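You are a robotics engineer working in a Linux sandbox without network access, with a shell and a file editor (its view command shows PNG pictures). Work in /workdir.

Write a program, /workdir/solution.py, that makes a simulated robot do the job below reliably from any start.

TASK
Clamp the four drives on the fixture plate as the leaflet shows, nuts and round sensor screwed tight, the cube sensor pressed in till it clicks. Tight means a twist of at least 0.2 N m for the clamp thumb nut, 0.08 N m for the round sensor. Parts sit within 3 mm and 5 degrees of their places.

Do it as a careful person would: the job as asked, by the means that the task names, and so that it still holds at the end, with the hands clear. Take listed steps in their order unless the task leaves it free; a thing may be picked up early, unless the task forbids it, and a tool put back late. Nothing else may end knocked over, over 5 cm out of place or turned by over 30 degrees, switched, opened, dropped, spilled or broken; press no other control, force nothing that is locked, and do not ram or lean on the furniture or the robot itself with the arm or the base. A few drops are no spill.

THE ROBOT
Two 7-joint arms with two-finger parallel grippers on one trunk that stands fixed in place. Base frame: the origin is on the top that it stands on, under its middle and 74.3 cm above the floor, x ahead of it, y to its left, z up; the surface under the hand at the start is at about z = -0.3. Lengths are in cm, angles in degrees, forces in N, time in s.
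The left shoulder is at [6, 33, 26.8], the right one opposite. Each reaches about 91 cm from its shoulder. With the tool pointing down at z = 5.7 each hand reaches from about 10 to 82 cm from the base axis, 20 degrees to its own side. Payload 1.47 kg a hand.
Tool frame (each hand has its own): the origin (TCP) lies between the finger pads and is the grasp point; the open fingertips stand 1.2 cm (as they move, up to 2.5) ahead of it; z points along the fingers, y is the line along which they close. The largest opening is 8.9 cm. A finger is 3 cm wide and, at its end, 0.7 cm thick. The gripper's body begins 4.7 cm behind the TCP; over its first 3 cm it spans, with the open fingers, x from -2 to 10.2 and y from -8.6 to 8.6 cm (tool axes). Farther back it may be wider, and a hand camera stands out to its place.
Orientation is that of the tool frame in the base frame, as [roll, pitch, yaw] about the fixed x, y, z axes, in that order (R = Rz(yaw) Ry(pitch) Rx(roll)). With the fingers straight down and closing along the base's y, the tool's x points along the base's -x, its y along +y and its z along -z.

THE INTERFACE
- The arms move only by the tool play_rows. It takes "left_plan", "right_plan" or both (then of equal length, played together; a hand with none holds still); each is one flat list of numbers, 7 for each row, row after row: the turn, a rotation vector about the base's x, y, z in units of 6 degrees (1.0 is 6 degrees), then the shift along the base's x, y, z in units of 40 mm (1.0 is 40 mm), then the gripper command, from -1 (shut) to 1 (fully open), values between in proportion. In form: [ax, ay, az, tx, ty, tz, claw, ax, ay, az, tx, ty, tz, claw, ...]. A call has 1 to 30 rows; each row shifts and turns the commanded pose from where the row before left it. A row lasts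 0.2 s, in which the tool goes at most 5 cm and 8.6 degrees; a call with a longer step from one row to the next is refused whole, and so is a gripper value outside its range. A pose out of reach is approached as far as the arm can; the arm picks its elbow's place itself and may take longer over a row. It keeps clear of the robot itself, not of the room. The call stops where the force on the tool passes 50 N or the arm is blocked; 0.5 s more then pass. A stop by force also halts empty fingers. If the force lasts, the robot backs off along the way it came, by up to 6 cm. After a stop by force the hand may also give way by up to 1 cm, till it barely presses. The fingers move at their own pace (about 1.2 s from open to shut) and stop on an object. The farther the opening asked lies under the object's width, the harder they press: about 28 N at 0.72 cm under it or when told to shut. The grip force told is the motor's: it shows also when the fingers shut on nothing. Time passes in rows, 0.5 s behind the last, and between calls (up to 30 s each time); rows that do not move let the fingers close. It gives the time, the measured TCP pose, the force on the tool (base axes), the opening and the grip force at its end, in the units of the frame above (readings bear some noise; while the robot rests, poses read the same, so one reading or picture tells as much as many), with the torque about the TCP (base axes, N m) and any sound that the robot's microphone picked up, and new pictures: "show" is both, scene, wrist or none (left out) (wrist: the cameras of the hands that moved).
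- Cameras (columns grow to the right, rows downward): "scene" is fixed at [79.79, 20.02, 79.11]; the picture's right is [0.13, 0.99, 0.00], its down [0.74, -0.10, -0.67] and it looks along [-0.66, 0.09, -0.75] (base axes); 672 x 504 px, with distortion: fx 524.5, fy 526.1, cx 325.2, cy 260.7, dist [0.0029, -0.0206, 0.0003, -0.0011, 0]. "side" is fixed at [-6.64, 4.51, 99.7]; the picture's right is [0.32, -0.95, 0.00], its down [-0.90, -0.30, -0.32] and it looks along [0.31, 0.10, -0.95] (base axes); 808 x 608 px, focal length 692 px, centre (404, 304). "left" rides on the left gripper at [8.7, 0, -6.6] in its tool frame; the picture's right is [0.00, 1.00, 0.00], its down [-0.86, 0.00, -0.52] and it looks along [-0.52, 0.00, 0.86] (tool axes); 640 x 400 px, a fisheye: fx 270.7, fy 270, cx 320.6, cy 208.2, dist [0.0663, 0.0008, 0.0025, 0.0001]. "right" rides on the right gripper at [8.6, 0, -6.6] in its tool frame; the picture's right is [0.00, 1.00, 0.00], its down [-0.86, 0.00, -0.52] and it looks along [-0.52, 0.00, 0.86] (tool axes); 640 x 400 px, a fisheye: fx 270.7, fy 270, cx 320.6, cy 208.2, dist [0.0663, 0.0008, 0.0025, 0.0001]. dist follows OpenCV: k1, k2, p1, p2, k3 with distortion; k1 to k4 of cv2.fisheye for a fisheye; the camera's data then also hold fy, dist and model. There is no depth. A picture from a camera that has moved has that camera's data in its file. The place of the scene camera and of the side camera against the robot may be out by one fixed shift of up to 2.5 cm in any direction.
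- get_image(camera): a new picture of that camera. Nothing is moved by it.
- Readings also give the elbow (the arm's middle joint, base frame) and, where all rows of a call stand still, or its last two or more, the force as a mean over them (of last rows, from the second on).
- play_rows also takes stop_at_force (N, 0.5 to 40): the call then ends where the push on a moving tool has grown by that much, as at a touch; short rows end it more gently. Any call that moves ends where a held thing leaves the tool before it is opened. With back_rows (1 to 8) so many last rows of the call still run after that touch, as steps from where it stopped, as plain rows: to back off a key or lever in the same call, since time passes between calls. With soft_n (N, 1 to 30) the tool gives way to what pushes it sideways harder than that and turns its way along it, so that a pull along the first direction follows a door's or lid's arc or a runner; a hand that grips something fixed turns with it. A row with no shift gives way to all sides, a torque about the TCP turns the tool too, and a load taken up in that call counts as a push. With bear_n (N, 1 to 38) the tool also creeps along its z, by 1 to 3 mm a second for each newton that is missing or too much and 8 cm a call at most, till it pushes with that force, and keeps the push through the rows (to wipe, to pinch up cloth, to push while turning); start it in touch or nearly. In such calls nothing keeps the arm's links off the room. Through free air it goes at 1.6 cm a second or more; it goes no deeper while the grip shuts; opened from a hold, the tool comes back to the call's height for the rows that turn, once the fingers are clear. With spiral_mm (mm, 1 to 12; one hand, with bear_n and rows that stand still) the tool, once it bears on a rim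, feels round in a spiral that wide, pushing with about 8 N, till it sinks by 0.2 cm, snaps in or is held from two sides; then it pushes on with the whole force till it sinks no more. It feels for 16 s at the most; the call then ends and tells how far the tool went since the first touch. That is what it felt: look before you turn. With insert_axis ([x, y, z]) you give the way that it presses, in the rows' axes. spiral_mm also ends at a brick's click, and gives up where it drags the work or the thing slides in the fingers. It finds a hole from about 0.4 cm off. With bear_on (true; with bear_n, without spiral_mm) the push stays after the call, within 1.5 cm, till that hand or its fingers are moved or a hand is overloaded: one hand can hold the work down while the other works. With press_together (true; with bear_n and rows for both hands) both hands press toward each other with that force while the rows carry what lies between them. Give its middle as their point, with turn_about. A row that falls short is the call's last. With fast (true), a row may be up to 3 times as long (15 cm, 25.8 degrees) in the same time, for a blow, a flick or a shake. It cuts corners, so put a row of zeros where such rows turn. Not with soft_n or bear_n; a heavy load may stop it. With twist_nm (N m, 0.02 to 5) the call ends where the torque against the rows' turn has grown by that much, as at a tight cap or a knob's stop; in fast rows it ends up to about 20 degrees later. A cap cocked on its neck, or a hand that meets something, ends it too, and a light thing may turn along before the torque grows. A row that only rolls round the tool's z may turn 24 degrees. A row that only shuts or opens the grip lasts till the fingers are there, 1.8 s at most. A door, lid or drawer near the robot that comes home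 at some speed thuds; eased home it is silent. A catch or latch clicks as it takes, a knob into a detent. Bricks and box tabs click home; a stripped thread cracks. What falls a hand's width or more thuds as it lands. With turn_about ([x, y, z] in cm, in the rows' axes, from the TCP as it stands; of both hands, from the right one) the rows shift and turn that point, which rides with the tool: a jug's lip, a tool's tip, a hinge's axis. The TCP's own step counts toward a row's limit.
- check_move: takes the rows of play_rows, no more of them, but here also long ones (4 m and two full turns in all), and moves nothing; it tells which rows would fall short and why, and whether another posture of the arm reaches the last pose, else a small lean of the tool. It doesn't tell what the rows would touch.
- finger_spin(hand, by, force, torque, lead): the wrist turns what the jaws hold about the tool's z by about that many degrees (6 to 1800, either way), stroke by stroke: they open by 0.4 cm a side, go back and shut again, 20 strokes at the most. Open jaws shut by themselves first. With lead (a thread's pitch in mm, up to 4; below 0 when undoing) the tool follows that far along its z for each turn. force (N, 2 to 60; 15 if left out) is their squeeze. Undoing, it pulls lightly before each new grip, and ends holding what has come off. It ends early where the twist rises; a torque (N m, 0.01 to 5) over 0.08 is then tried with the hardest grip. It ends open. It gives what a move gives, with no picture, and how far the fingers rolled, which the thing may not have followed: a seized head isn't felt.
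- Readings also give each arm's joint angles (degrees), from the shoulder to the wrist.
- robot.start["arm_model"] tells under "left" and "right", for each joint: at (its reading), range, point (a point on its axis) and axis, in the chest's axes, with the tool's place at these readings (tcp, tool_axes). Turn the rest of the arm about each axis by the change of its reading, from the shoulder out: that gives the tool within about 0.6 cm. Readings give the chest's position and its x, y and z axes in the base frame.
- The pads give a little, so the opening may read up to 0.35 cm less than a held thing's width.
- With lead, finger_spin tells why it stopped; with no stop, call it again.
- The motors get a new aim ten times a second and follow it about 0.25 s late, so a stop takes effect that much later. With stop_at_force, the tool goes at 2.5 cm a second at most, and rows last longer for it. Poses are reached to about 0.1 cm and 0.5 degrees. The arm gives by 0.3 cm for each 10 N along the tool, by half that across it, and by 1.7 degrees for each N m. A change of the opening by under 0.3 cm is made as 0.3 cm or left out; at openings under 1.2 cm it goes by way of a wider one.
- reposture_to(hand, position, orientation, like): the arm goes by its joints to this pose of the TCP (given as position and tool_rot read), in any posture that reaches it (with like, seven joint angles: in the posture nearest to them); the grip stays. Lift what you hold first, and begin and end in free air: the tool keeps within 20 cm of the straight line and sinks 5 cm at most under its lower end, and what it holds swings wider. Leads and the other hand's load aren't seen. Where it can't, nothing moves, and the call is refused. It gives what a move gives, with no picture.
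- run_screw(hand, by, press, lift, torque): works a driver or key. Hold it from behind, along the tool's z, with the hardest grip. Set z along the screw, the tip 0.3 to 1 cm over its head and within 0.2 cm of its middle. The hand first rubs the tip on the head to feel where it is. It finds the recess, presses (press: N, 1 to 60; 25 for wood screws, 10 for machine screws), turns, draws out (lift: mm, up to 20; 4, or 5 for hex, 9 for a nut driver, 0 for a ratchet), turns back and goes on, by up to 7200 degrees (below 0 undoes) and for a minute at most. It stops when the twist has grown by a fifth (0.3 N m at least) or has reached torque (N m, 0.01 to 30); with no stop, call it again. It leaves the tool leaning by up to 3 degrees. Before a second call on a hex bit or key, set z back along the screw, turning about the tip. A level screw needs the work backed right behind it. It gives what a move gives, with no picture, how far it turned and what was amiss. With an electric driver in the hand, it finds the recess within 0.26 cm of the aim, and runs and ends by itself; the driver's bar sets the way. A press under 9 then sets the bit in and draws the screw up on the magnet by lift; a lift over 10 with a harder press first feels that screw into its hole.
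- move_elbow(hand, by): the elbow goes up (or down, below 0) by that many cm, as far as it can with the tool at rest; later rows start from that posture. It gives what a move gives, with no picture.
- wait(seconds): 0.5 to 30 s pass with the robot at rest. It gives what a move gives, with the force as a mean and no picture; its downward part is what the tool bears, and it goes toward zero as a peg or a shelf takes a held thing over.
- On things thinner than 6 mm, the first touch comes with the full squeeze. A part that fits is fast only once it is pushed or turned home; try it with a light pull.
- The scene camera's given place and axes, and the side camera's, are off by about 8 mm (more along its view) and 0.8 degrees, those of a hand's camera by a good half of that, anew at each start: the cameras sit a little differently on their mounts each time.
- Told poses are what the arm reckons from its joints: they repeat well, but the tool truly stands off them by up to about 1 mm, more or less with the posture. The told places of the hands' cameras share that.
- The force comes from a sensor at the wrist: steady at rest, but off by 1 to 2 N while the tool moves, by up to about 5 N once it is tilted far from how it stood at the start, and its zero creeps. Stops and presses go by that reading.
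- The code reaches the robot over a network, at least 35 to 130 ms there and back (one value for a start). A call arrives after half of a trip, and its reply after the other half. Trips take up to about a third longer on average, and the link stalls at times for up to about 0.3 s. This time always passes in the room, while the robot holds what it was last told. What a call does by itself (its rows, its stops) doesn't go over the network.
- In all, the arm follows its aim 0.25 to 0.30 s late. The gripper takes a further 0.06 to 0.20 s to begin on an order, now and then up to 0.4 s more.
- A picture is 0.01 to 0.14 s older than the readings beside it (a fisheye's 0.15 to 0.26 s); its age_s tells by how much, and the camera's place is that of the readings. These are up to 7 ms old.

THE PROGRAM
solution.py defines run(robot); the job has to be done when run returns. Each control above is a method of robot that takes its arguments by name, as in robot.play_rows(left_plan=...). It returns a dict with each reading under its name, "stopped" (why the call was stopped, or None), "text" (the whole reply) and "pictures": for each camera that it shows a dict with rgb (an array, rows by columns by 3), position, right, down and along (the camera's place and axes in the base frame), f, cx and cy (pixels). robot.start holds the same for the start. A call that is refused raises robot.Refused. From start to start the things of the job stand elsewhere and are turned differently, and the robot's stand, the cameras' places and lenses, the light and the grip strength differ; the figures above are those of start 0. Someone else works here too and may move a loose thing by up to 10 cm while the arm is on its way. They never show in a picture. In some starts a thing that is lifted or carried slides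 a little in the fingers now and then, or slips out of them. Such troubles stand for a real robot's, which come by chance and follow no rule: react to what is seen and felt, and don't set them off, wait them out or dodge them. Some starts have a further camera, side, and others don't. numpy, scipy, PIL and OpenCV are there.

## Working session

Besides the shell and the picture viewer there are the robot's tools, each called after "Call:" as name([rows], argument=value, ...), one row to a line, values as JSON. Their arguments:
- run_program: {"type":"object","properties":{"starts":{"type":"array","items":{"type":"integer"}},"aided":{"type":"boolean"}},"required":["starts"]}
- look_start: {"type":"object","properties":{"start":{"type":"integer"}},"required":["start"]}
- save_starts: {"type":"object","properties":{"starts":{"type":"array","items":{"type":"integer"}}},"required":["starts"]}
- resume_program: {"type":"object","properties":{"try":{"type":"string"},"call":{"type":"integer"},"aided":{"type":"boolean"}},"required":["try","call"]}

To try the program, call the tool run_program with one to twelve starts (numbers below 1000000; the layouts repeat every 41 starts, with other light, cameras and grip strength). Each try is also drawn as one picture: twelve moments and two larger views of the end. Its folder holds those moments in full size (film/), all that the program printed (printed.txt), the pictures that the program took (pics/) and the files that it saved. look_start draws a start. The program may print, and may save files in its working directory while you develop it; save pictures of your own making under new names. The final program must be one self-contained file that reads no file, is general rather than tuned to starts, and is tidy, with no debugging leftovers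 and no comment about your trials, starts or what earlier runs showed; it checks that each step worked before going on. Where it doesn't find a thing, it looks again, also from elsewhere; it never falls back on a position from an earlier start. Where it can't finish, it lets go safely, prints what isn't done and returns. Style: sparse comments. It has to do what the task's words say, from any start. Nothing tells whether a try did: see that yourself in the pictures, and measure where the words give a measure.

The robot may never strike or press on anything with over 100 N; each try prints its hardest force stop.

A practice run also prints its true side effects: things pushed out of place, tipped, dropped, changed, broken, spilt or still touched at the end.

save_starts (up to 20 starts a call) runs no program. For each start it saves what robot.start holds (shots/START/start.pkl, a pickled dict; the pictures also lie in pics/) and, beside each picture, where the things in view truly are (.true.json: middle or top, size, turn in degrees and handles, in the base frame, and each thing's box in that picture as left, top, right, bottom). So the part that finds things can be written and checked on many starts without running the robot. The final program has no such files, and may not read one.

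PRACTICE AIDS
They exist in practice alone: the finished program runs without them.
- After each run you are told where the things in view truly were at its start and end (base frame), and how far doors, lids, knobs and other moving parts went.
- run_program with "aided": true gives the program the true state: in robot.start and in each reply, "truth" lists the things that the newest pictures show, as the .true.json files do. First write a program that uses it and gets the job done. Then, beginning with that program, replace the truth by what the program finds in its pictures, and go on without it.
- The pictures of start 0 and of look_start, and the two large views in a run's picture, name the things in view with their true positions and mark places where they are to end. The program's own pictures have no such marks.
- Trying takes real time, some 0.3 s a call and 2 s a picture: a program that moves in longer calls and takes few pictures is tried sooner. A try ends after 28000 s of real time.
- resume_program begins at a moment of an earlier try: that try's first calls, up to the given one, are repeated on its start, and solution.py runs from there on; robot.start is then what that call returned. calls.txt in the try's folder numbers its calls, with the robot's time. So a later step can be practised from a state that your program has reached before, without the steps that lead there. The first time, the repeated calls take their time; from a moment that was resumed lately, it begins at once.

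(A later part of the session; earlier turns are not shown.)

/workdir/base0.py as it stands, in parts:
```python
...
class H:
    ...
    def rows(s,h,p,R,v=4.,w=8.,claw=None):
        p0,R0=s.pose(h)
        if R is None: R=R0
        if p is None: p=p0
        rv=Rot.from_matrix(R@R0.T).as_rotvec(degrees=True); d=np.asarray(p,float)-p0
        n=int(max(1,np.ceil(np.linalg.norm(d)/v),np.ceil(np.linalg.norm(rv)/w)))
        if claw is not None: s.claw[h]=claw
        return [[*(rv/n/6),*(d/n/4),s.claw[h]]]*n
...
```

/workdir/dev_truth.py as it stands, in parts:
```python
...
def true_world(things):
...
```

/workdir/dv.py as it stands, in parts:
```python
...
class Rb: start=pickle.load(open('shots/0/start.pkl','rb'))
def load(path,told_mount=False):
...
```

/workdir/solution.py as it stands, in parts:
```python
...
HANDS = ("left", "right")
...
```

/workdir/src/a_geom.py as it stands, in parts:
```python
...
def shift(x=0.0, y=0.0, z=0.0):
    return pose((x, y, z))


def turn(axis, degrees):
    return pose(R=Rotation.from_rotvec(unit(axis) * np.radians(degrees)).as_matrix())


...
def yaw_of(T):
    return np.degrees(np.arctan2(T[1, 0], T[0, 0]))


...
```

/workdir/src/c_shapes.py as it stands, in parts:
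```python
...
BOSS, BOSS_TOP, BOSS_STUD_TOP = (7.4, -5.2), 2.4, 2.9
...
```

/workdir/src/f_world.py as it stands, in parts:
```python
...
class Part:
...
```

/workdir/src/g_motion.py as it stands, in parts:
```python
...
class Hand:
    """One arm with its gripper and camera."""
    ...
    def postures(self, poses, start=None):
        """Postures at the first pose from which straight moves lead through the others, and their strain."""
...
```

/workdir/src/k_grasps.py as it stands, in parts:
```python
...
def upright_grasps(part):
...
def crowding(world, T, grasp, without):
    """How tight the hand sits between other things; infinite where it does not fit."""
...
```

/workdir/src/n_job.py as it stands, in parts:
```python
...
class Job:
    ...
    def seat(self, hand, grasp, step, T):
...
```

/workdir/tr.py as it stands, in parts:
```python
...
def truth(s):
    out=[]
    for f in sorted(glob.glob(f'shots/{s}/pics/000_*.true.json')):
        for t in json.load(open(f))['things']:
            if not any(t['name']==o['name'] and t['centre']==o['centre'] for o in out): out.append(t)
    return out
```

```bash
cd /workdir && cat src/m_looking.py src/n_job.py
```

```text
from k_grasps import *  #dev


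# ---------------------------------------------------------------- the leaflet's steps

class Step:
    """A part, its seat on another part, the ways round that it fits, and how far over the seat it meets its guide."""

    def __init__(self, part, base, seat, ways, entry):
        self.part, self.base, self.entry = part, base, entry
        self.seats = [seat @ turn(Z, way) for way in ways]
        self.fastened = part.kind not in ("round", "nut", "cube")
        self.done, self.hunches = False, []

    def misfit(self):
        """How far the part is beside its seat, over it, and turned from it."""
        places = [inv(self.base.pose @ seat) @ self.part.pose for seat in self.seats]
        angle = tilt_of(places[0]) if self.part.shape.is_round else min(gap(np.eye(4), T)[1] for T in places)
        return norm(places[0][:2, 3]), places[0][2, 3], angle

    def sits(self, height=0.28):
        aside, over, angle = self.misfit()
        return aside < 0.3 and -0.4 < over < height and angle < 5


def leaflet_steps(plate):
    bar, bar_seat = Part("bar", "clamp bar"), SLEEVE_SEAT + SLEEVE_LENGTH
    pairs = (("first", -1), ("second", 1))
    return [
        Step(Part("round", "round sensor"), plate, shift(*BOSS, BOSS_TOP), range(0, 360, 15), BOSS_STUD_TOP - BOSS_TOP),
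        *(Step(Part("comb", f"{nth} comb"), plate, flat(0, side * POCKET_Y, PLATE_TOP, 90 + 90 * side), [0], RIM_TOP - PLATE_TOP)
          for nth, side in pairs),
        *(Step(Part(colour, f"{colour} drive"), plate, shift(x, 0, PLATE_TOP + SLOT_FLOOR), [0], 3 - SLOT_FLOOR)
          for colour, x in zip(DRIVES, SLOTS)),
        *(Step(Part("sleeve", f"{nth} sleeve"), plate, shift(side * STUD_X, 0, SLEEVE_SEAT), ANY_WAY, STUD_TOP - SLEEVE_SEAT)
          for nth, side in pairs),
        Step(bar, plate, shift(z=bar_seat), (0, 180), STUD_TOP - bar_seat),
        *(Step(Part("nut", f"{nth} thumb nut"), plate, shift(side * STUD_X, 0, bar_seat + BAR_THICKNESS), ANY_WAY,
               STUD_TOP - bar_seat - BAR_THICKNESS) for nth, side in pairs),
        Step(Part("cube", "cube sensor"), bar, shift(z=BAR_THICKNESS), (0, 90, 180, 270), CLIP_TOP - BAR_THICKNESS),
    ]


# ---------------------------------------------------------------- keeping track of the parts

# Where each camera goes for the first look round: x, y, z, heading, lean.
SURVEY = {
    "right": [(26, -12, 36, 10, 12), (26, -4, 36, -70, 14), (45, -8, 36, 180, 5), (34, 12, 34, 120, 8), (22, 2, 34, 60, 14)],
    "left": [(28, 60, 38, 10, 12), (33, 44, 38, -85, 14), (46, 40, 38, 180, 5), (44, 16, 36, 160, 5), (32, 16, 36, 80, 14),
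             (24, 8, 36, -10, 12)],
}


def camera_pose(x, y, z, heading, lean):
    return flat(x, y, z, heading) @ DOWN @ turn(Y, lean) @ shift(-8.6, 0, 6.5)


class Scout:
    """Finds the parts, and finds them again when they are not where they were."""

    def __init__(self, world, hands, plate, steps):
        self.world, self.hands, self.plate, self.steps = world, hands, plate, steps

    def tour(self):
        views = []
        for name, stations in SURVEY.items():
            hand = next(hand for hand in self.hands if hand.name == name)
            for station in stations:
                with contextlib.suppress(NoWay):
                    hand.travel([camera_pose(*station)])
                    views.append(self.open_look(hand))
        return views

    @staticmethod
    def open_look(hand):
        if not hand.load and hand.asked < FULL_OPENING:
            hand.grip(FULL_OPENING)
        return hand.look()

    def circle(self, point, count=4):
        """Views of a place from several sides."""
        def stations(hand):
            found = []
            for heading in range(-180, 180, 45):
                out = turn(Z, heading)[:2, 0]
                poses = (camera_pose(*(point[:2] - radius * out), self.world.level + 31, heading, 8) for radius in (11, 4))
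                found += itertools.islice((T for T in poses if hand.postures([T])[1].min(initial=np.inf) < 8), 1)
            return hand, found

        loaded = [hand for hand in self.hands if hand.load]
        hand, poses = max(map(stations, loaded or self.hands), key=lambda option: min(len(option[1]), 6))
        poses = [poses[i] for i in sorted({i * len(poses) // count for i in range(count * bool(poses))})]
        views = []
        while poses:
            nearest = int(np.argmin([np.abs(hand.postures([T])[0][0] - hand.joints).max() for T in poses]))
            with contextlib.suppress(NoWay):
                hand.travel([poses.pop(nearest)])
                views.append(self.open_look(hand))
        return views

    def survey(self):
        world, views = self.world, self.tour()
        calibrate(views)
        outline_bench(Census(views, world))
        end = GRID[world.bench, 1].max()
        if end > 55:
            views += self.circle(np.array([28, end - 13]))
        census = Census(views, world)
        outline_bench(census)
        if not census.find(self.plate, [Z], [0.0]):
            self.locate(self.plate)
        world.level = self.plate.pose[2, 3]
        census = Census(views, world)
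        for kind, stock in STOCK.items():
            full, holder = Part(f"full {kind}", kind), Part(kind, kind)
            world.parts.append(holder)
            if census.find(full, [Z], [0.0]):
                holder.lay(full.pose)
                for item, place in stock:
                    next(p for p in world.parts if p.kind == item and p.pose is None).lay(full.pose @ place)
        for part in sorted(world.parts, key=lambda p: -p.shape.half.max()):
            if part.pose is None and not census.find(part, LOOKS[part.kind][2][:1], [0.0, BOARD_TOP]):
                census.find(part, LOOKS[part.kind][2], FLOORS)
        map_bench(census)

    def fit(self, part, views, T, aside, up=0.08):
        size = part.shape.half.max()
        tilt = min(4.0, 30 * up / size)
        others = self.world.around(part) + [view.load for view in views[-1:] if view.load]
        spread = leeway(aside, up, tilt, min(8.0, 50 * aside / size))
        return Fit(best_views(views, part.shape, T, others, 4), part.shape, T, spread, others)

    def follow(self, part, views, aside, up=0.08):
        """Refines a resting part's pose; tells whether the views show it there."""
        fit = self.fit(part, views, part.pose, aside, up)
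        if fit.evidence < 6 or fit.score < LOOKS[part.kind][1]:
            return False
        self.move(part, fit.pose)
        return True

    def move(self, part, T):
        """Notes a new pose; what is built on the plate goes along with it."""
        if part is self.plate:
            for step in self.steps:
                if step.done:
                    step.part.lay(T @ inv(part.pose) @ step.part.pose)
        part.lay(T)

    def review(self, sought, views, near, hunches):
        """Checks the loose parts round a place, and searches the views for those that are gone."""
        world, built, gone = self.world, [step.part for step in self.steps if step.done], {}
        for part in world.parts:
            if part is sought or part not in built and part.pose is not None and (near is None or norm((part.centre - near)[:2]) < 16):
                poses = [T for T in [part.pose] + (hunches if part is sought else []) if T is not None]
                best = max((self.fit(part, views, T, 0.25, 0.3 if part is sought else 0.08) for T in poses),
                           key=lambda fit: fit.score, default=None)
                if best and best.evidence > 15 and best.score > LOOKS[part.kind][1]:
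                    self.move(part, best.pose)
                elif part is sought or best.evidence > 40:
                    gone[part], part.pose = part.pose, None
        census = Census(views, world)
        for part, old in sorted(gone.items(), key=lambda item: -item[0].shape.half.max()):
            found = census.find(part, LOOKS[part.kind][2], FLOORS, None if near is None else part.last_seen)
            if part is self.plate and old is not None:
                new, part.pose = part.pose, old
                self.move(part, new if found else old)
            gone[part] = found
        if gone.get(sought, True) and sought is not self.plate:
            sought.lay(settle_double(views, sought, sought.pose, world.around(sought)).pose)
        return gone.get(sought, True)

    def locate(self, part, hunches=()):
        """Looks for a part round where it was last seen, then all over the bench."""
        near = part.last_seen
        if near is not None:
            views = self.circle(near)
            if len(views) > 1 and self.review(part, views, near, list(hunches)):
                return
        if any(hand.load for hand in self.hands) or not self.review(part, self.tour(), None, list(hunches)):
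            raise Trouble(f"the {part.name} is not to be seen")

    def sight_load(self, hand, view):
        """Refines how the held part sits between the pads, where it can slide and tip."""
        shape, T, axes = hand.load.shape, view.tool @ hand.held, view.tool[:3, :3]
        close = Fit([view], shape, T, leeway((0.05, 0.02), 0.05, (0.2, 0.7), 0.2, axes))
        wide = Fit([view], shape, T, leeway((0.35, 0.02), 0.35, (0.2, 7), 0.2, axes))
        slid = wide.edges > close.edges + 0.05 and wide.total > close.total
        best = wide if slid else close
        if best.edges > 0.35:
            hand.held = inv(view.tool) @ best.pose
        self.note = close, wide, slid  #dev
from m_looking import *  #dev


# ---------------------------------------------------------------- doing the job

# Sideways offsets, along and across the pads, at which a part is offered to its seat.
PROBES = [(0, 0), (0, 0), (0.12, 0), (-0.12, 0), (0, 0.1), (0, -0.1), (0.25, 0), (-0.25, 0),
          (0.15, 0.15), (-0.15, -0.15), (0.15, -0.15), (-0.15, 0.15)]
# Torque, lead in mm, most turns.
THREADS = {"round": (0.12, 0.6, 7), "nut": (0.3, 1.1, 11)}
MOST_PUSH = 44.0


class Job:
    def __init__(self, robot):
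        self.world, readings = World(), dict(robot.start)
        self.hands = left, right = [Hand(robot, name, readings, self.world) for name in HANDS]
        left.other, right.other = right, left
        self.plate = Part("plate", "fixture plate")
        self.steps = leaflet_steps(self.plate)
        self.world.parts += [self.plate] + [step.part for step in self.steps]
        self.scout = Scout(self.world, self.hands, self.plate, self.steps)

    def above(self, hand, T):
        return raised(T, self.world, hand.load, hand.held)

    def withdraw(self, hand):
        """Rises from the work; an empty hand first slackens its fingers."""
        high = self.above(hand, hand.aim)
        if gap(high, hand.aim)[0] > 0.1:
            if not hand.load and hand.asked < hand.opening - 0.2:
                hand.grip(hand.opening + 0.7)
            hand.line(high, 8)

    def reach(self, hand, part, grasp):
        """Follows a part by sight till the fingers hold it."""
        def hover():
            return raised(part.pose @ grasp.tool, self.world, part, inv(grasp.tool))

        hand.travel([hover(), part.pose @ grasp.tool])
        hand.grip(grasp.opening)
        views = [hand.look()]
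        if not self.scout.follow(part, views, 0.25):
            raise Trouble(f"the {part.name} is no longer where it was")
        out = part.pose[:3, :3] @ side_up(part.pose)
        near = pose(4 * out) @ part.pose @ grasp.tool
        if not hand.feel(near):
            raise Trouble(f"something is in the way of the {part.name}")
        views.append(hand.look())
        before = part.centre
        if not self.scout.follow(part, views[1:], 0.25) or norm(part.centre - before) > 0.3:
            raise Trouble(f"the {part.name} is no longer where it was")
        self.scout.follow(part, views, 0.08)
        T = part.pose @ grasp.tool
        if not hand.feel(T) and gap(hand.pose, T)[0] > 0.3:
            raise Trouble(f"the fingers do not get round the {part.name}")
        miss = untwist(inv(hand.pose) @ T) * [1, 0, 1, 0, 1, 0]
        hand.grip(0)
        if abs(hand.opening - grasp.width) > 0.35:
            raise Trouble(f"the fingers did not close on the {part.name}")
        hand.load, hand.held, hand.load_width = part, twist(miss) @ inv(grasp.tool), hand.opening
        origin, part.pose = part.pose, None
        return origin

    def lift(self, hand):
        if not hand.feel(shift(z=2.5) @ hand.aim, 38):
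            raise Trouble(f"the {hand.load.name} is stuck")
        self.withdraw(hand)

    def bring(self, hand, grasp, place, base, entry):
        """Carries the load to just over a place, given on a base part or else in the room; gives the tool's pose for it."""
        part = hand.load

        def target():
            return (base.pose @ place if base else place) @ inv(hand.held)

        def carry():
            sweep = 1.3 * SWEEPS.get(part.kind, 0) * bool(base)
            hand.travel([self.above(hand, target()), target()] + swings(target(), sweep)[::6])
            return hand.look()

        views = [carry()]
        if base and not self.scout.follow(self.plate, views, 0.2):
            self.scout.locate(self.plate)
            views = [carry()]
        self.scout.sight_load(hand, views[0])
        if not hand.feel(shift(z=entry + 0.8) @ target()):
            raise Trouble(f"something is in the way of the {part.name}")
        views.append(hand.look())
        self.scout.sight_load(hand, views[1])
        if base and not self.scout.follow(base, views, 0.12):
            raise Trouble(f"the {base.name} is no longer where it was")
        return target()

    def offer(self, hand, T, entry):
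        """Lowers the load till it touches, and tries again a little aside while it only meets the rim."""
        threaded, bias = hand.load.kind in THREADS, np.zeros(3)
        for number, probe in enumerate(PROBES):
            offset = apply(turn(Z, yaw_of(T)), (*probe, 0))
            aimed = pose(offset + bias) @ T
            hand.feel(shift(z=max(hand.aim[2, 3] - T[2, 3], 0)) @ aimed, 8)
            hand.feel(shift(z=-0.5) @ aimed, 4 + (number > 1) * 4, 2.5 if entry > 5 else 1.5)
            miss = (hand.pose - T)[:3, 3] - offset
            if miss[2] < (entry + 0.25 if threaded and (number or norm(miss[:2]) < 0.05) else 0.3):
                return
            bias -= np.clip(miss, -0.1, 0.1) * [1, 1, 0]
            hand.feel(shift(z=0.5) @ hand.aim, 10)
        raise Trouble(f"the {hand.load.name} does not go into its seat")

    def let_go(self, hand, opening, T=None):
        """Opens, draws back, and tells whether the part is seen to stay in the pose expected."""
        part, hand.load = hand.load, None
        part.lay(hand.pose @ hand.held if T is None else T)
        return self.leave(hand, part, opening)

    def leave(self, hand, part, opening):
        hand.grip(opening)
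        hand.feel(shift(z=4) @ hand.aim, 8)
        stays = self.scout.follow(part, [hand.look()], 0.08, 0.2)
        self.withdraw(hand)
        return stays

    def set_down(self, hand, grasp, place):
        part = hand.load
        entry = 2.0 if part.kind in HOLDER_FLOORS and side_up(place) is Z else 0.0
        self.offer(hand, self.bring(hand, grasp, place, None, entry), entry)
        if not self.let_go(hand, grasp.opening):
            raise Trouble(f"the {part.name} did not stay as it was set down")

    def screw(self, hand, part):
        """Turns a part till it is tight; the round sensor in single strokes, which keep the hand off the stud."""
        torque, lead, turns = THREADS[part.kind]
        middle, sweep, rolled = hand.aim, SWEEPS[part.kind], 0.0
        while rolled < 360 * turns:
            stroke = 1080
            if part.kind == "round":
                stroke = 2 * sweep if rolled else sweep
                if rolled:
                    hand.line(pose(hand.aim[:3, 3], (middle @ turn(Z, -sweep))[:3, :3]))
            reply = hand.call("finger_spin", hand=hand.name, by=stroke, torque=torque, lead=lead)
            hand.aim, hand.asked = hand.pose, hand.opening
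            if reply["stopped"]:
                return "torque asked" in reply["stopped"]
            rolled += max(float(reply.get("fingers rolled", stroke)), 30)
        return False

    def press(self, hand):
        """Pushes ever harder till a click is heard, steering out the side force so that the push stays straight."""
        start, zero = hand.aim, hand.rest()
        for push in np.r_[np.arange(5, MOST_PUSH, 3), [MOST_PUSH] * 3]:
            if clicked(hand) or hand.pose[2, 3] < start[2, 3] - 0.35:
                break
            if not hand.line(pose((hand.rest() - zero - push * Z) * [0.022, 0.022, 0.035]) @ hand.aim):
                break
        hand.line(pose(hand.pose[:3, 3], start[:3, :3]), 3)
        return clicked(hand)

    def seat(self, hand, grasp, step, T):
        part, hand.heard = step.part, ""
        self.offer(hand, T, step.entry)
        hand.load = None
        part.lay(T @ hand.held)
        if part.kind in THREADS:
            step.fastened = self.screw(hand, part)
        elif part.kind == "cube":
            step.fastened = self.press(hand) or self.press_from_above(hand, grasp, part)
        if not (self.leave(hand, part, max(grasp.opening, hand.asked)) and step.sits()):
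            raise Trouble(f"the {part.name} is not seen in its seat")
        if not step.fastened:
            raise Trouble(f"the {part.name} is not fast yet")

    def press_from_above(self, hand, grasp, cube):
        """Presses with the fingertips on the cube's top, to either side of its pin."""
        hand.grip(grasp.opening)
        hand.feel(shift(z=2) @ hand.aim)
        hand.grip(0.9)
        return not hand.feel(shift(z=-2) @ hand.aim, 4, 1.0) and self.press(hand)

    def advance(self, step):
        """Makes the next move that brings a part toward its seat."""
        part, seats = step.part, [step.base.pose @ seat for seat in step.seats]
        started = not step.fastened and step.sits(step.entry + 0.2) and step.misfit()[0] < 0.15
        move = plan(self.hands, part, [part.pose] if started else seats)
        if not move:
            raise Trouble(f"no hand can get at the {part.name}")
        hand, grasp, goal = move
        self.hands.sort(key=lambda other: other is not hand)
        seat = next((own for own, T in zip(step.seats, seats) if T is goal), None)
        origin = self.reach(hand, part, grasp)
        step.hunches = [origin]
        try:
            if started:
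                return self.seat(hand, grasp, step, shift(z=seats[0][2, 3] - origin[2, 3]) @ hand.aim)
            self.lift(hand)
            if seat is None:
                return self.set_down(hand, grasp, goal)
            self.seat(hand, grasp, step, self.bring(hand, grasp, seat, step.base, step.entry))
        except Trouble:
            self.put_back(hand, grasp, origin)
            raise

    def put_back(self, hand, grasp, origin):
        """Frees a hand of its load: where that came from, on a free spot, or at last straight below."""
        if hand.load:
            spots = sorted(bench_goals(self.world, hand.load, side_up(origin)), key=lambda goal: goal[1] + gap(goal[0], origin)[1] / 30)
            places = (T for T, _ in spots if np.isfinite(crowding(self.world, T @ inv(hand.held), grasp, [])))
            for place in [origin, *itertools.islice(places, 4)]:
                if hand.load:
                    with contextlib.suppress(Trouble):
                        self.withdraw(hand)
                        self.set_down(hand, grasp, place)
        self.drop_gently(hand)

    def drop_gently(self, hand):
        if hand.load:
            hand.feel(shift(z=self.world.level - hand.aim[2, 3]) @ hand.aim)
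            self.let_go(hand, hand.opening + 0.7)

    def do(self, step):
        part, troubles, unsure = step.part, 0, False
        for _ in range(14):
            try:
                if unsure or part.pose is None:
                    seat = step.base.pose @ step.seats[0]
                    self.scout.locate(part, step.hunches + [seat, shift(z=min(step.entry, 1.0)) @ seat])
                    unsure = False
                if step.fastened and step.sits():
                    step.done = True
                    return
                self.advance(step)
            except Trouble as trouble:
                print(f"Trying again: {trouble}.")
                troubles, unsure = troubles + 1, True
                self.withdraw(self.hands[0])
                if troubles > 6:
                    raise
        raise Trouble(f"the {part.name} does not get to its seat")

    def clear_away(self):
        for hand in self.hands:
            for action in (self.drop_gently, self.withdraw, Hand.park):
                with contextlib.suppress(Trouble):
                    action(hand)


def clicked(hand):
    return "snap" in hand.heard or "click" in hand.heard


def run(robot):
    job = Job(robot)
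    try:
        job.scout.survey()
        for step in job.steps:
            job.do(step)
    except (Trouble, robot.Refused) as trouble:
        print(f"Stopping: {trouble}.")
    finally:
        job.clear_away()
    left = [step.part.name for step in job.steps if not step.done]
    print("Not done: " + ", ".join(left) + "." if left else "The fixture is built.")
```

```bash
cd /workdir && cat dev_log.py dev_truth.py dv.py t10.py t3.py tr.py mont.py
```

```text
import time as _time, pickle as _pickle
_call = Hand.call
DEV={'n':0,'data':[],'log':open('log.txt','w'),'t0':_time.time()}
def log(*a):
    print(*a,file=DEV['log'],flush=True)
def _logged(self, control, **a):
    DEV['n']+=1
    try: r=_call(self, control, **a)
    except self.robot.Refused as e:
        log('   REFUSED',control,e,np.round(a.get('like',0)),np.round(a.get('position',0),1)); raise
    if control not in('get_image',):
        L=self.readings;h=self.name
        known=('time_s','chest','left_','right_')
        extra=[l for l in r['text'].split('\n') if not l.startswith(known) and 'joints allow' not in l]
        o={k:v for k,v in a.items() if not k.endswith('plan') and k not in('position','orientation','like','hand','seconds')}
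        n=len(a.get(h+'_plan',[]))//7
        if control!='wait' or extra or DEV.get('all'):
            log(f"   #{DEV['n']} {L['time_s']} {h[0]} {control[:6]}{n or ''} {o or ''} p{L[h+'_position']} r{L[h+'_tool_rot']} F{L[h+'_wrist_force']} T{L[h+'_wrist_torque']} w{L[h+'_gripper_width']}/{L[h+'_gripper_force']}".replace(', ',',').replace("'",''),
              ('q'+str(np.round(L[h+'_joint angles']).astype(int).tolist()).replace(' ','')+' d%.0f'%np.abs(self.joints-a['like']).max()) if control=='reposture_to' else '',' | '.join(extra))
    else:
        c=a['camera']
        DEV['data'].append(dict(n=DEV['n'],tag=DEV.get('tag'),hand=self.name,camera=c,pic=r['pictures'][c],tool=self.pose,opening=self.opening,
             q={k.name:k.joints for k in (self,self.other)},truth=r.get('truth'),load=self.load and self.load.name,held=self.held,mount=self.mount,level=self.world.level,
             parts={p.name:(p.kind,None if p.pose is None else p.pose.copy()) for p in self.world.parts}))
    return r
Hand.call=_logged
def dump():
    _pickle.dump(DEV['data'],open('views.pkl','wb'))
TRUE_KINDS={'fixture plate':'plate','comb block':'comb','red test drive':'red','yellow test drive':'yellow','blue test drive':'blue','green test drive':'green',
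 'spacer sleeve':'sleeve','clamp bar':'bar','clamp thumb nut':'nut','round sensor':'round','cube sensor':'cube','peg board':'board'}
def true_pose(t,cube_turn=0):
    k=TRUE_KINDS[t['name']];T=flat(*t['centre'],t['yaw'])
    if t['tilt']>45: T=T@(turn(X,t['tilt']) if k!='cube' else turn(Z,cube_turn)@turn(Y,t['tilt']))
    return T@pose(-SHAPES[k].centre-(k=='board')*.8*Z)
def true_world(things):
    W=World();n={}
    for t in things:
        k=TRUE_KINDS.get(t['name'])
        if k:
            n[k]=n.get(k,0)+1;p=Part(k,k+str(n[k]));p.pose=true_pose(t);W.parts.append(p)
            if k=='plate': W.level=t['foot_top_z'][0]
    P={p.name:p for p in W.parts}
    if 'board1' not in P:
        b=P['board1']=Part('board','board1');b.pose=pose((P['sleeve1'].pose[:3,3]+P['sleeve2'].pose[:3,3])/2,P['sleeve1'].pose[:3,:3])@shift(0,-6.2,-.6);W.parts.append(b)
    r=Part('rack','rack1');r.pose=P['red1'].pose@shift(-1.3,0,-.6);W.parts.append(r)
    occ=np.zeros(GRID.shape[:2],bool);beh=GRID[...,0]>62
    for t in things:
        if 'leaflet' in t['name']: L=apply(inv(flat(*t['centre'][:2],0,t['yaw']+90)@shift(-t['size'][1]/2)),on_grid(0));beh|=(L[...,0]>-.3)&(abs(L[...,1])<22)
        elif t['name'] not in TRUE_KINDS and 'leaflet' not in t['name'] and 'drive' not in t['name']:
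            L=(GRID-t['centre'][:2])@turn(Z,t['yaw'])[:2,:2];occ|=(np.abs(L)<np.array(t['size'][:2])/2+1).all(-1)
    L=apply(inv(P['board1'].pose),np.concatenate([GRID,GRID[...,:1]*0],-1));occ|=(L[...,0]>10)&(np.abs(L[...,1])<10)
    W.bench=GRID[...,1]<max(42,max(p.pose[1,3] for p in W.parts)+3);W.leaflets=ndimage.distance_transform_edt(~beh,(CELL*.866,CELL))-.2;W.bare=ndimage.distance_transform_edt(W.bench&~occ&~beh)*CELL
    W.clutter=ndimage.distance_transform_edt(~occ)*CELL
    return W
def seats(kind):
    if kind=='comb': return [flat(0,-POCKET_Y,PLATE_TOP,0),flat(0,POCKET_Y,PLATE_TOP,180)]
    if kind in DRIVES: return [shift(SLOTS[DRIVES.index(kind)],0,PLATE_TOP+SLOT_FLOOR)]
    top=SLEEVE_SEAT+SLEEVE_LENGTH
    if kind=='sleeve': return [shift(x,0,SLEEVE_SEAT) for x in(-STUD_X,STUD_X)]
    if kind=='bar': return [shift(z=top)]
    if kind=='nut': return [shift(x,0,top+BAR_THICKNESS) for x in(-STUD_X,STUD_X)]
    if kind=='cube': return [shift(z=top+BAR_THICKNESS)]
    return [shift(*BOSS,BOSS_TOP)]
def ways(kind): return {'bar':(0,180),'cube':(0,90,180,270),'nut':ANY_WAY,'round':range(0,360,15),'sleeve':ANY_WAY}.get(kind,(0,))
def spots(W,part):
    P=np.array([(x,y,W.level+.3) for x in np.arange(18,48,1.5) for y in np.arange(-20,70,1.5)])
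    d=np.minimum(np.minimum(W.distance(P,[part],10),W.robot_distance(P)-6),9);c=(9-d)*.6+norm(P-part.centre)/20;out=[]
    for i in np.argsort(c):
        if d[i]>3 and all(norm(P[i]-q)>5 for q,_ in out): out.append((P[i],c[i]))
    return out[:6]
import sys,pickle,time,glob,os;sys.path.insert(0,'src')
import importlib
globals().update({k:v for k,v in importlib.import_module(sorted(os.path.basename(f)[:-3] for f in glob.glob('src/[a-z]_*.py'))[-1]).__dict__.items() if not k.startswith('__')})
from d_vision import *
from mont import mont
import tr
exec(open('dev_truth.py').read())
np.set_printoptions(linewidth=200,suppress=True,precision=3)
class Rb: start=pickle.load(open('shots/0/start.pkl','rb'))
def load(path,told_mount=False):
    D=pickle.load(open(path+'/views.pkl','rb'));R=dict(Rb.start);W=World();H={h:Hand(Rb,h,R,W) for h in HANDS};H['left'].other=H['right'];H['right'].other=H['left'];V=[]
    for d in D:
        h=d['hand'];a=H[h]
        for k in HANDS: R[k+'_joint angles']=d['q'][k]
        R[h+'_position']=d['tool'][:3,3];R[h+'_tool_rot']=Rotation.from_matrix(d['tool'][:3,:3]).as_euler('xyz',degrees=True);R[h+'_gripper_width']=d['opening']
        a.load=d['load'] and Part(d['parts'][d['load']][0],d['load']);a.held=d['held']
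        if told_mount: a.mount=d['mount'];a.gains=d.get('gains',a.gains)
        v=View(d['pic'],a);v.d=d;V.append(v)
    for a in H.values(): a.load=None
    return W,H,V
def things(V):
    out=[]
    for v in V:
        for t in v.d['truth'] or []:
            if not any(t['name']==o['name'] and norm(np.subtract(t['centre'],o['centre']))<.3 for o in out): out.append(t)
    return out
def overlay(v,shape,T,others=(),size=380,half=None,found=False):
    o=Outline(v,shape,T,others,0)
    u=v.project(apply(T,shape.corners)) if not o.count else o.pixels
    c=(u.min(0)+u.max(0))/2;half=half or np.ptp(u,axis=0).max()/2+8;k=size/2/half
    im=cv2.warpAffine((255*(v.rgb[...,::-1]/255.)**.7).astype(np.uint8),np.array([[k,0,size/2-k*c[0]],[0,k,size/2-k*c[1]]]),(size,size),flags=cv2.INTER_CUBIC)
    if o.count:
        for p,a in zip(o.pixels,o.agreement(np.zeros(6),1).max(1)): cv2.circle(im,tuple((((p-c)*k+size/2)*16).astype(int).tolist()),14,(0,255,0) if a>.4 else (0,0,255),-1,cv2.LINE_AA,4)
    return im
def loadcal(s):
    W,H,V=load(f'runs/010_start{s}');f=f'runs/010_start{s}/cal.pkl'
    if not os.path.exists(f): c=calibrate(V);pickle.dump((c,{k:(h.mount,h.gains) for k,h in H.items()}),open(f,'wb'))
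    c,m=pickle.load(open(f,'rb'))
    for k,h in H.items(): h.mount,h.gains=m[k]
    return W,H,V,c
from dv import *
ims=[];ov=[]
for s in map(int,sys.argv[2:]):
    W,H,V,_=loadcal(s);t0=time.time()
    TT=things(V);TW=true_world(TT)
    C=Census(V,W);outline_bench(C);out=[]
    for k in 'plate,full rack,full board,bar,comb,comb,nut,nut,round,cube'.split(','):
        p=Part(k,k);W.parts.append(p);t=time.time();ok=C.find(p,LOOKS[k][2][:1],(0,) if k[:2] in ('pl','fu') else (0,.6));f=C.note[2]
        if f is None: print('   BAD',s,k,C.note);continue
        p.pose=f.pose
        if k=='plate': W.level=p.pose[2,3];C=Census(V,W)
        if k[:4]=='full':
            p.kind=k[5:];p.shape=SHAPES[p.kind];new=[]
            for kk,T in STOCK[p.kind]: n=Part(kk,kk);n.pose=p.pose@T;W.parts.append(n);new.append(n)
            for n in new: g=Fit(best_views(V,n.shape,n.pose,W.around(n),4),n.shape,n.pose,leeway(.1,.05,.5,.5),W.around(n));out.append('%d'%(100*g.score))
        q=min([q for q in TW.parts if q.kind==p.kind],key=lambda q:norm(q.centre-p.centre))
        ang=np.degrees(np.arccos(min(1,p.pose[:3,2]@q.pose[:3,2]))) if p.shape.is_round or k=='cube' else gap(p.pose,q.pose)[1]
        ang=abs(wrap(ang,{'bar':180,'board':180,'cube':90}.get(k,360)));d=norm(q.centre-p.centre)
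        bad=not ok or d>.25 or (ang>8 and k not in('round','cube'))
        if sys.argv[1]=='v' or bad: print('  ','BAD' if bad else '',s,k,ok,(p.centre-q.centre).round(2),'%.1f'%ang,C.note[:2],'e%.2f p%.2f'%(f.edges,f.paint),settle_double.note,'%.1fs'%(time.time()-t))
        out.append('%s %d'%(k[:2],100*f.score)+('/%.3g'%-np.diff(settle_double.note)[0] if k in DOUBLES else ''))
    map_bench(C);ov+=[overlay(best_views(V,p.shape,p.pose,W.around(p),1)[0],p.shape,p.pose,size=150) for p in W.parts[-2:]]
    print(s,'lev %.2f'%(W.level-TW.level),' '.join(out),'%.0fs'%(time.time()-t0),flush=True)
    ims.append(np.uint8(np.dstack([C.share('bench',0)*255,(W.bare>0)*90+(W.leaflet_distance(on_grid(W.level))<0)*120,(W.clutter<0)*255])))
mont(ims,f'v/map{sys.argv[2]}.png',3)
mont(ov,f'v/ov{sys.argv[2]}.png',6)
from dv import *
def tight(p,T,g):
    r=[]
    for i,Pt in enumerate(hand_points((g.width,g.opening))):
        Pt=apply(T@g.tool,Pt);m=(.12,.45)[i]
        r+=[(W.distance(Pt,W.parts).min()-m,i,'wall/clutter'),(W.robot_distance(Pt).min()-1-m,i,'robot'),(Pt[:,2].min()-W.level-(0,.7)[i],i,'table')]
        r+=[(q.distance(Pt).min()-m+1e-3,i,q.name) for q in W.parts if q is not p]
    return min(r)
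for s in map(int,sys.argv[1:]):
    rb=Rb();rb.start=pickle.load(open(f'shots/{s}/start.pkl','rb'));R=dict(rb.start)
    try: W=true_world(tr.truth(s))
    except KeyError as e: print(s,'missing',e);continue
    H=[Hand(rb,h,R,W) for h in HANDS];H[0].other,H[1].other=H[1],H[0]
    P={p.name:p for p in W.parts};out=[];t0=time.time();n={}
    for st in leaflet_steps(P['plate1']):
        k=st.part.kind;n[k]=n.get(k,0)+1;name=k+str(n[k])
        if name not in P: out.append(name+'?');continue
        p=P[name];p.lay(p.pose);base=P['plate1'].pose@(shift(z=9.1) if k=='cube' else np.eye(4));S=[base@a for a in st.seats];o=name[:2]+':'
        for i in range(4):
            b=plan(H,p,S)
            if not b:
                o+='NONE(pick %.2f %d %s;'%max(tight(p,p.pose,g) for g in shifting_grasps(p,side_up(p.pose)))+' place %.2f %d %s)'%max(tight(p,T,g) for g in upright_grasps(p) for T in S[:1]);p.lay(S[0]);break
            o+=b[0].name[0]+('%.0f'%b[1].cost if b[1].cost>.5 else '');p.lay(b[2]);H.sort(key=lambda h:h is not b[0])
            if any(b[2] is T for T in S): break
        if len(o)>5 and not(k in('round','cube') and sum(c in 'lr' for c in o[3:])==2): out.append(o)
    print(s,' '.join(out),round(time.time()-t0),flush=True)
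import json,glob,pickle,os
def truth(s):
    out=[]
    for f in sorted(glob.glob(f'shots/{s}/pics/000_*.true.json')):
        for t in json.load(open(f))['things']:
            if not any(t['name']==o['name'] and t['centre']==o['centre'] for o in out): out.append(t)
    return out
import sys, cv2, numpy as np
def mont(files,out,cols=3,w=None,labels=None):
    ims=[cv2.imread(f) if isinstance(f,str) else f for f in files]
    if w: ims=[cv2.resize(i,(w,int(i.shape[0]*w/i.shape[1])),interpolation=cv2.INTER_AREA if w<i.shape[1] else cv2.INTER_CUBIC) for i in ims]
    H=max(i.shape[0] for i in ims);W=max(i.shape[1] for i in ims)
    rows=(len(ims)+cols-1)//cols
    o=np.zeros((rows*H,cols*W,3),np.uint8)
    for k,i in enumerate(ims):
        i=i.copy()
        if labels: cv2.putText(i,str(labels[k]),(3,14),0,0.5,(0,0,255),1)
        o[k//cols*H:k//cols*H+i.shape[0],k%cols*W:k%cols*W+i.shape[1]]=i
    cv2.imwrite(out,o)
if __name__=='__main__':
    mont(sys.argv[4:],sys.argv[1],int(sys.argv[2]),int(sys.argv[3]) or None,[f[-24:] for f in sys.argv[4:]])
```

```bash
cd /workdir && export OMP_NUM_THREADS=1 && (python3 t10.py q 1 5 6 8 12 17 > /tmp/a.txt 2>&1 & python3 t10.py q 18 22 25 29 30 38 > /tmp/b.txt 2>&1; wait; cat /tmp/a.txt /tmp/b.txt)
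```

```text
1 lev -0.07 pl 63/0.44 66 33 73 81 fu 58/1.3e+03 62 70 fu 77/328 ba 82 co 61/154 co 62/180 nu 70 nu 66 ro 51/137 cu 48/0.18 16s
5 lev -0.10 pl 61/0.44 81 45 72 79 fu 64/1.34e+03 53 54 fu 77/292 ba 70 co 58/134 co 50/147 nu 60 nu 50 ro 36/110 cu 42/0.37 17s
6 lev -0.10 pl 59/0.63 41 29 47 35 fu 42/385 37 30 fu 59/299 ba 65 co 57/126 co 57/62.9 nu 57 nu 56 ro 47/160 cu 42/0.49 19s
8 lev -0.02 pl 57/0.63 75 46 66 75 fu 57/1.28e+03 50 58 fu 64/221 ba 67 co 54/167 co 54/124 nu 64 nu 49 ro 33/116 cu 40/0.29 18s
12 lev -0.17 pl 58/0.42 68 44 65 82 fu 55/1.32e+03 42 55 fu 69/240 ba 69 co 50/112 co 44/104 nu 62 nu 56 ro 24/87.4 cu 36/0.42 18s
17 lev -0.04 pl 60/0.41 84 43 69 77 fu 61/1.27e+03 46 39 fu 71/224 ba 73 co 57/128 co 54/134 nu 64 nu 50 ro 55/161 cu 44/0.39 18s
18 lev -0.05 pl 66/0.54 78 61 78 77 fu 65/1.02e+03 50 55 fu 67/267 ba 64 co 62/160 co 57/144 nu 72 nu 58 ro 35/91.6 cu 47/0.32 18s
22 lev -0.05 pl 48/0.37 78 39 65 74 fu 59/1.25e+03 32 44 fu 64/140 ba 68 co 53/122 co 53/131 nu 55 nu 40 ro 29/100 cu 40/0.27 18s
25 lev -0.14 pl 64/0.44 80 57 68 81 fu 63/1.21e+03 58 63 fu 78/283 ba 78 co 60/183 co 58/111 nu 62 nu 60 ro 38/111 cu 39/0.45 17s
29 lev -0.06 pl 66/0.49 84 63 79 80 fu 68/1.19e+03 62 64 fu 82/305 ba 84 co 65/137 co 64/172 nu 68 nu 66 ro 54/144 cu 44/0.46 17s
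   BAD 30 full board True [ 0.01 -0.13 -0.28] 0.5 ([0.88, 0.53, 0.5], [0.83, 0.62, 0.24, 0.06, 0.12]) e0.81 p0.97 [np.float64(1309.84), np.float64(1046.39)] 1.8s
30 lev -0.20 pl 58/0.49 79 59 73 78 fu 61/1.1e+03 53 53 fu 78/263 ba 69 co 60/117 co 59/117 nu 62 nu 54 ro 26/85.4 cu 43/0.33 17s
38 lev -0.10 pl 59/0.47 80 58 76 73 fu 63/1.05e+03 57 58 fu 77/257 ba 71 co 60/138 co 58/141 nu 61 nu 52 ro 34/111 cu 44/0.53 18s
```

```bash
cd /workdir && ls runs runs/012_start1 runs/012_start1/pics | head -90; head -5 runs/012_start1/calls.txt; du -sh runs; df -h /workdir | tail -1; python3 -c "
import pickle
D=pickle.load(open('runs/011_start1/views.pkl','rb'))
print([d['n'] for d in D][:20]); print(D[0]['truth'][:2]); print({k:v for k,v in D[0]['pic'].items() if k!='rgb'})"; ls runs/011_start1/pics | head -20
```

```text
runs:
004_start9
005_start1
006_start17
007_start0
007_start11
007_start7
008_start1
009_start1
010_start1
010_start12
010_start17
010_start18
010_start22
010_start25
010_start29
010_start30
010_start38
010_start5
010_start6
010_start8
011_start1
011_start11
011_start42
012_start1
013_start1
014_start1

runs/012_start1:
calls.txt
film
film.png
log.txt
pics
printed.txt
solution.py
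views.pkl

runs/012_start1/pics:
666_right.json
666_right.png
670_right.json
670_right.png
673_right.json
673_right.png
676_right.json
676_right.png
679_right.json
679_right.png
683_right.json
683_right.png
686_right.json
686_right.png
689_right.json
689_right.png
692_right.json
692_right.png
695_right.json
695_right.png
699_right.json
699_right.png
702_right.json
702_right.png
706_right.json
706_right.png
709_right.json
709_right.png
712_right.json
712_right.png
715_right.json
715_right.png
719_right.json
719_right.png
722_right.json
722_right.png
725_right.json
725_right.png
728_right.json
728_right.png
732_right.json
732_right.png
736_right.json
736_right.png
740_right.json
740_right.png
743_right.json
743_right.png
746_right.json
746_right.png
749_right.json
1 3.0 s reposture_to
2 6.0 s reposture_to
3 7.6 s play_rows
4 8.6 s wait
5 8.7 s get_image
815M	runs
/dev/vda        252G  2.5G   79G   4% /
[5, 8, 11, 14, 18, 21, 24, 27, 30, 33, 36, 40, 43, 46, 49, 53, 56, 59, 62, 65]
[{'name': 'fixture plate', 'centre': [22.4, 10.1, 5.2], 'size': [18.0, 13.6, 11.2], 'yaw': -28.0, 'tilt': 0, 'foot_top_z': [-0.4, 10.8]}, {'name': 'comb block', 'centre': [49.6, 24.7, 1.1], 'size': [10.6, 2.0, 3.0], 'yaw': -80.0, 'tilt': 0, 'foot_top_z': [-0.4, 2.6]}]
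{'position': array([38.14, 21.98, 17.9 ]), 'right': array([ 0.9878, -0.1561, -0.0016]), 'down': array([-0.0736, -0.4738,  0.8776]), 'along': array([-0.1378, -0.8667, -0.4795]), 'f': 270.7, 'cx': 320.6, 'cy': 208.2, 'fy': 270.0, 'dist': array([0.0663, 0.0008, 0.0025, 0.0001]), 'model': 'fisheye', 'age_s': 0.229}
000_left.json
000_left.png
000_right.json
000_right.png
000_scene.json
000_scene.png
000_side.json
000_side.png
006_right.json
006_right.png
010_right.json
010_right.png
013_right.json
013_right.png
017_right.json
017_right.png
021_right.json
021_right.png
025_right.json
025_right.png
```

```bash
cd /workdir && export OMP_NUM_THREADS=1 && cat > t13.py <<'E'
from dv import *
for s in map(int,sys.argv[1:]):
    rb=Rb();rb.start=pickle.load(open(f'shots/{s}/start.pkl','rb'));R=dict(rb.start)
    try: W=true_world(tr.truth(s))
    except KeyError as e: print(s,'missing',e);continue
    H=[Hand(rb,h,R,W) for h in HANDS];H[0].other,H[1].other=H[1],H[0]
    P={p.name:p for p in W.parts};p=Part('round','r');pl=P['plate1'].pose
    g=next(upright_grasps(p));seat=pl@shift(*BOSS,BOSS_TOP)
    row='';rows={h.name:'' for h in H}
    for a in range(0,360,10):
        T=seat@turn(Z,a)@g.tool
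        c=crowding(W,T,g,[P.get('round1')]);row+='#' if not np.isfinite(c) else str(min(9,int(c)))
        for h in H:
            c=h.postures([T])[1].min(initial=np.inf);rows[h.name]+='#' if not np.isfinite(c) else str(min(9,int(c/2)))
    print(s,seat[:2,3].round(),round(yaw_of(pl)),row,*rows.values())
E
python3 t13.py $(seq 0 40)
```

```text
0 [10.  6.] -83 ##############################121### 100000000000000000000000000000000000 000000000000000000000000000000000000
1 [26.  2.] -28 ####10000000000#######10000220000### 000000000000000000000000000000000000 000000000000000000000000000000000000
2 [24. 16.] -89 ####10000000000#######10000220000### 111111111111111111111111111111111111 000000000000000000000000000000000000
3 [23. 10.] -97 ####10000000000#######10000220000### 000000000000000000000000000000000000 000000000000000000000000000000000000
4 [26.  4.] -96 ####10000000000#######10000220000### 000000000000000000000000000000000000 000000000000000000000000000000000000
5 [23.  9.] -90 ####10000000000#######10000220000### 000000000000000000000000000000000000 000000000000000000000000000000000000
6 [16. 51.] -177 ####10000000000#######10000220000### 111111111111111111111111111111111111 ####################################
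7 [12. 56.] -160 ####10000000000#######10000220000### 111111111111111111111111111111111111 ####################################
8 [18. 23.] 158 ####1000000000########10000220000### 222222222222222222222222222222222222 ####################################
9 [22. 10.] -97 ####10000000000#######10000220000### 000000000000000000000000000000000000 000000000000000000000000000000000000
10 [24.  4.] -92 ####10000000000#######10000220000### 000000000000000000000000000000000000 000000000000000000000000000000000000
11 [17.  8.] -83 ####100000####0#######10000220000### 011000000000000000000000000000000000 000000000000000000000000000000000000
12 [34. 12.] 15 ####10000000000#######10000220000### 000000000000000000000000000000000000 000000000000000000000000000000000000
13 [19. 22.] 167 ####10000000002#######10000220000### 111111111111111111111111111222211111 ####################################
14 [14. 23.] 172 ##############################000### 666666666666666666666666666766666666 ####################################
15 [19. 22.] 114 ####10000000000########0000220000### 111111111111111111111111111111111222 ####################################
16 [23.  5.] -88 ####10000000000#######10000220000### 000000000000000000000000000000000000 000000000000000000000000000000000000
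17 [17.  9.] -86 ####1000000###1#######10000220000### 111111111111111111111111111111111111 000000000000000000000000000000000000
18 [24. 29.] -153 ####10000000000#######10000220000### 111111111111111111111111112211111111 ####################################
19 [22. 11.] -83 ####10000000000#######10000220000### 111111111111111111111111111111111111 000000000000000000000000000000000000
20 [24. 18.] -91 ####10000000000#######10000220000### 111111111111111111111111111111111111 000000000000000000000000000000000000
21 [22. 12.] 15 ####10000000000#######10000220000### 111111111111111111111111111111111111 000000000000000000000000000000000000
22 [11.  9.] -87 ########100###############2220000### 111111111111111111111111111111111111 000000000000000000000000000000000000
23 [24. 17.] -86 ####10000000000#######10000220000### 111111111111111111111111111111111111 000000000000000000000000000000000000
24 [23.  3.] -49 ####10000000000#######10000220000### 000000000000000000000000000000000000 000000000000000000000000000000000000
25 [25. 10.] -95 ####10000000000#######10000220000### 000000000000000000000000000000000000 000000000000000000000000000000000000
26 [23. 10.] -85 ####10000000000#######10000220000### 000000000000000000000000000000000000 000000000000000000000000000000000000
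27 [24. 12.] -12 ####10000000000#######10000220000### 000000000000000000000000000000001100 000000000000000000000000000000000000
28 [28. 29.] 83 ####10000000000#######10000220000### 111111111111111111111111111111111111 200000000000000000000000000000000000
29 [21. 13.] -90 ####10000000000#######10000220000### 111111111111111111111111111111111111 000000000000000000000000000000000000
30 [22. 13.] -89 ####10000000000#######10000220000### 111111111111111111111111111111111111 000000000000000000000000000000000000
31 [25.  5.] -92 ####10000000000#######10000220000### 000000000000000000000000000000000000 000000000000000000000000000000000000
32 [22.  7.] -94 ####10000000000#######10000220000### 000000000000000000000000000000000000 000000000000000000000000000000000000
33 [29.  9.] 4 ####10000000000#######10000220000### 000000000000000000000000000000000000 000000000000000000000000000000000000
34 [21.  5.] -93 ####10000000000#######10000220000### 000000000000000000000000000000000000 000000000000000000000000000000000000
35 [26. 14.] 4 ####10000000000#######10000220000### 000000000000000000000000000000111000 000000000000000000000000000000000000
36 [20. 20.] 166 ####10000000000#######10000220000### 111111111111111111111111111211111111 ####################################
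37 [23. 14.] -83 ####10000000000#######10000220000### 111111111111111111111111111111111111 000000000000000000000000000000000000
38 [21. 15.] -87 ####10000000000#######10000220000### 111111111111111111111111111111111111 000000000000000010000000000000000000
39 [23.  3.] -95 ####10000000000#######10000220000### 000000000000000000000000000000000000 000000000000000000000000000000000000
40 [35. 23.] 94 ####10000000000#######10000220000### 000000000000000000000000000000000000 000000000000000000000000000000000000
```

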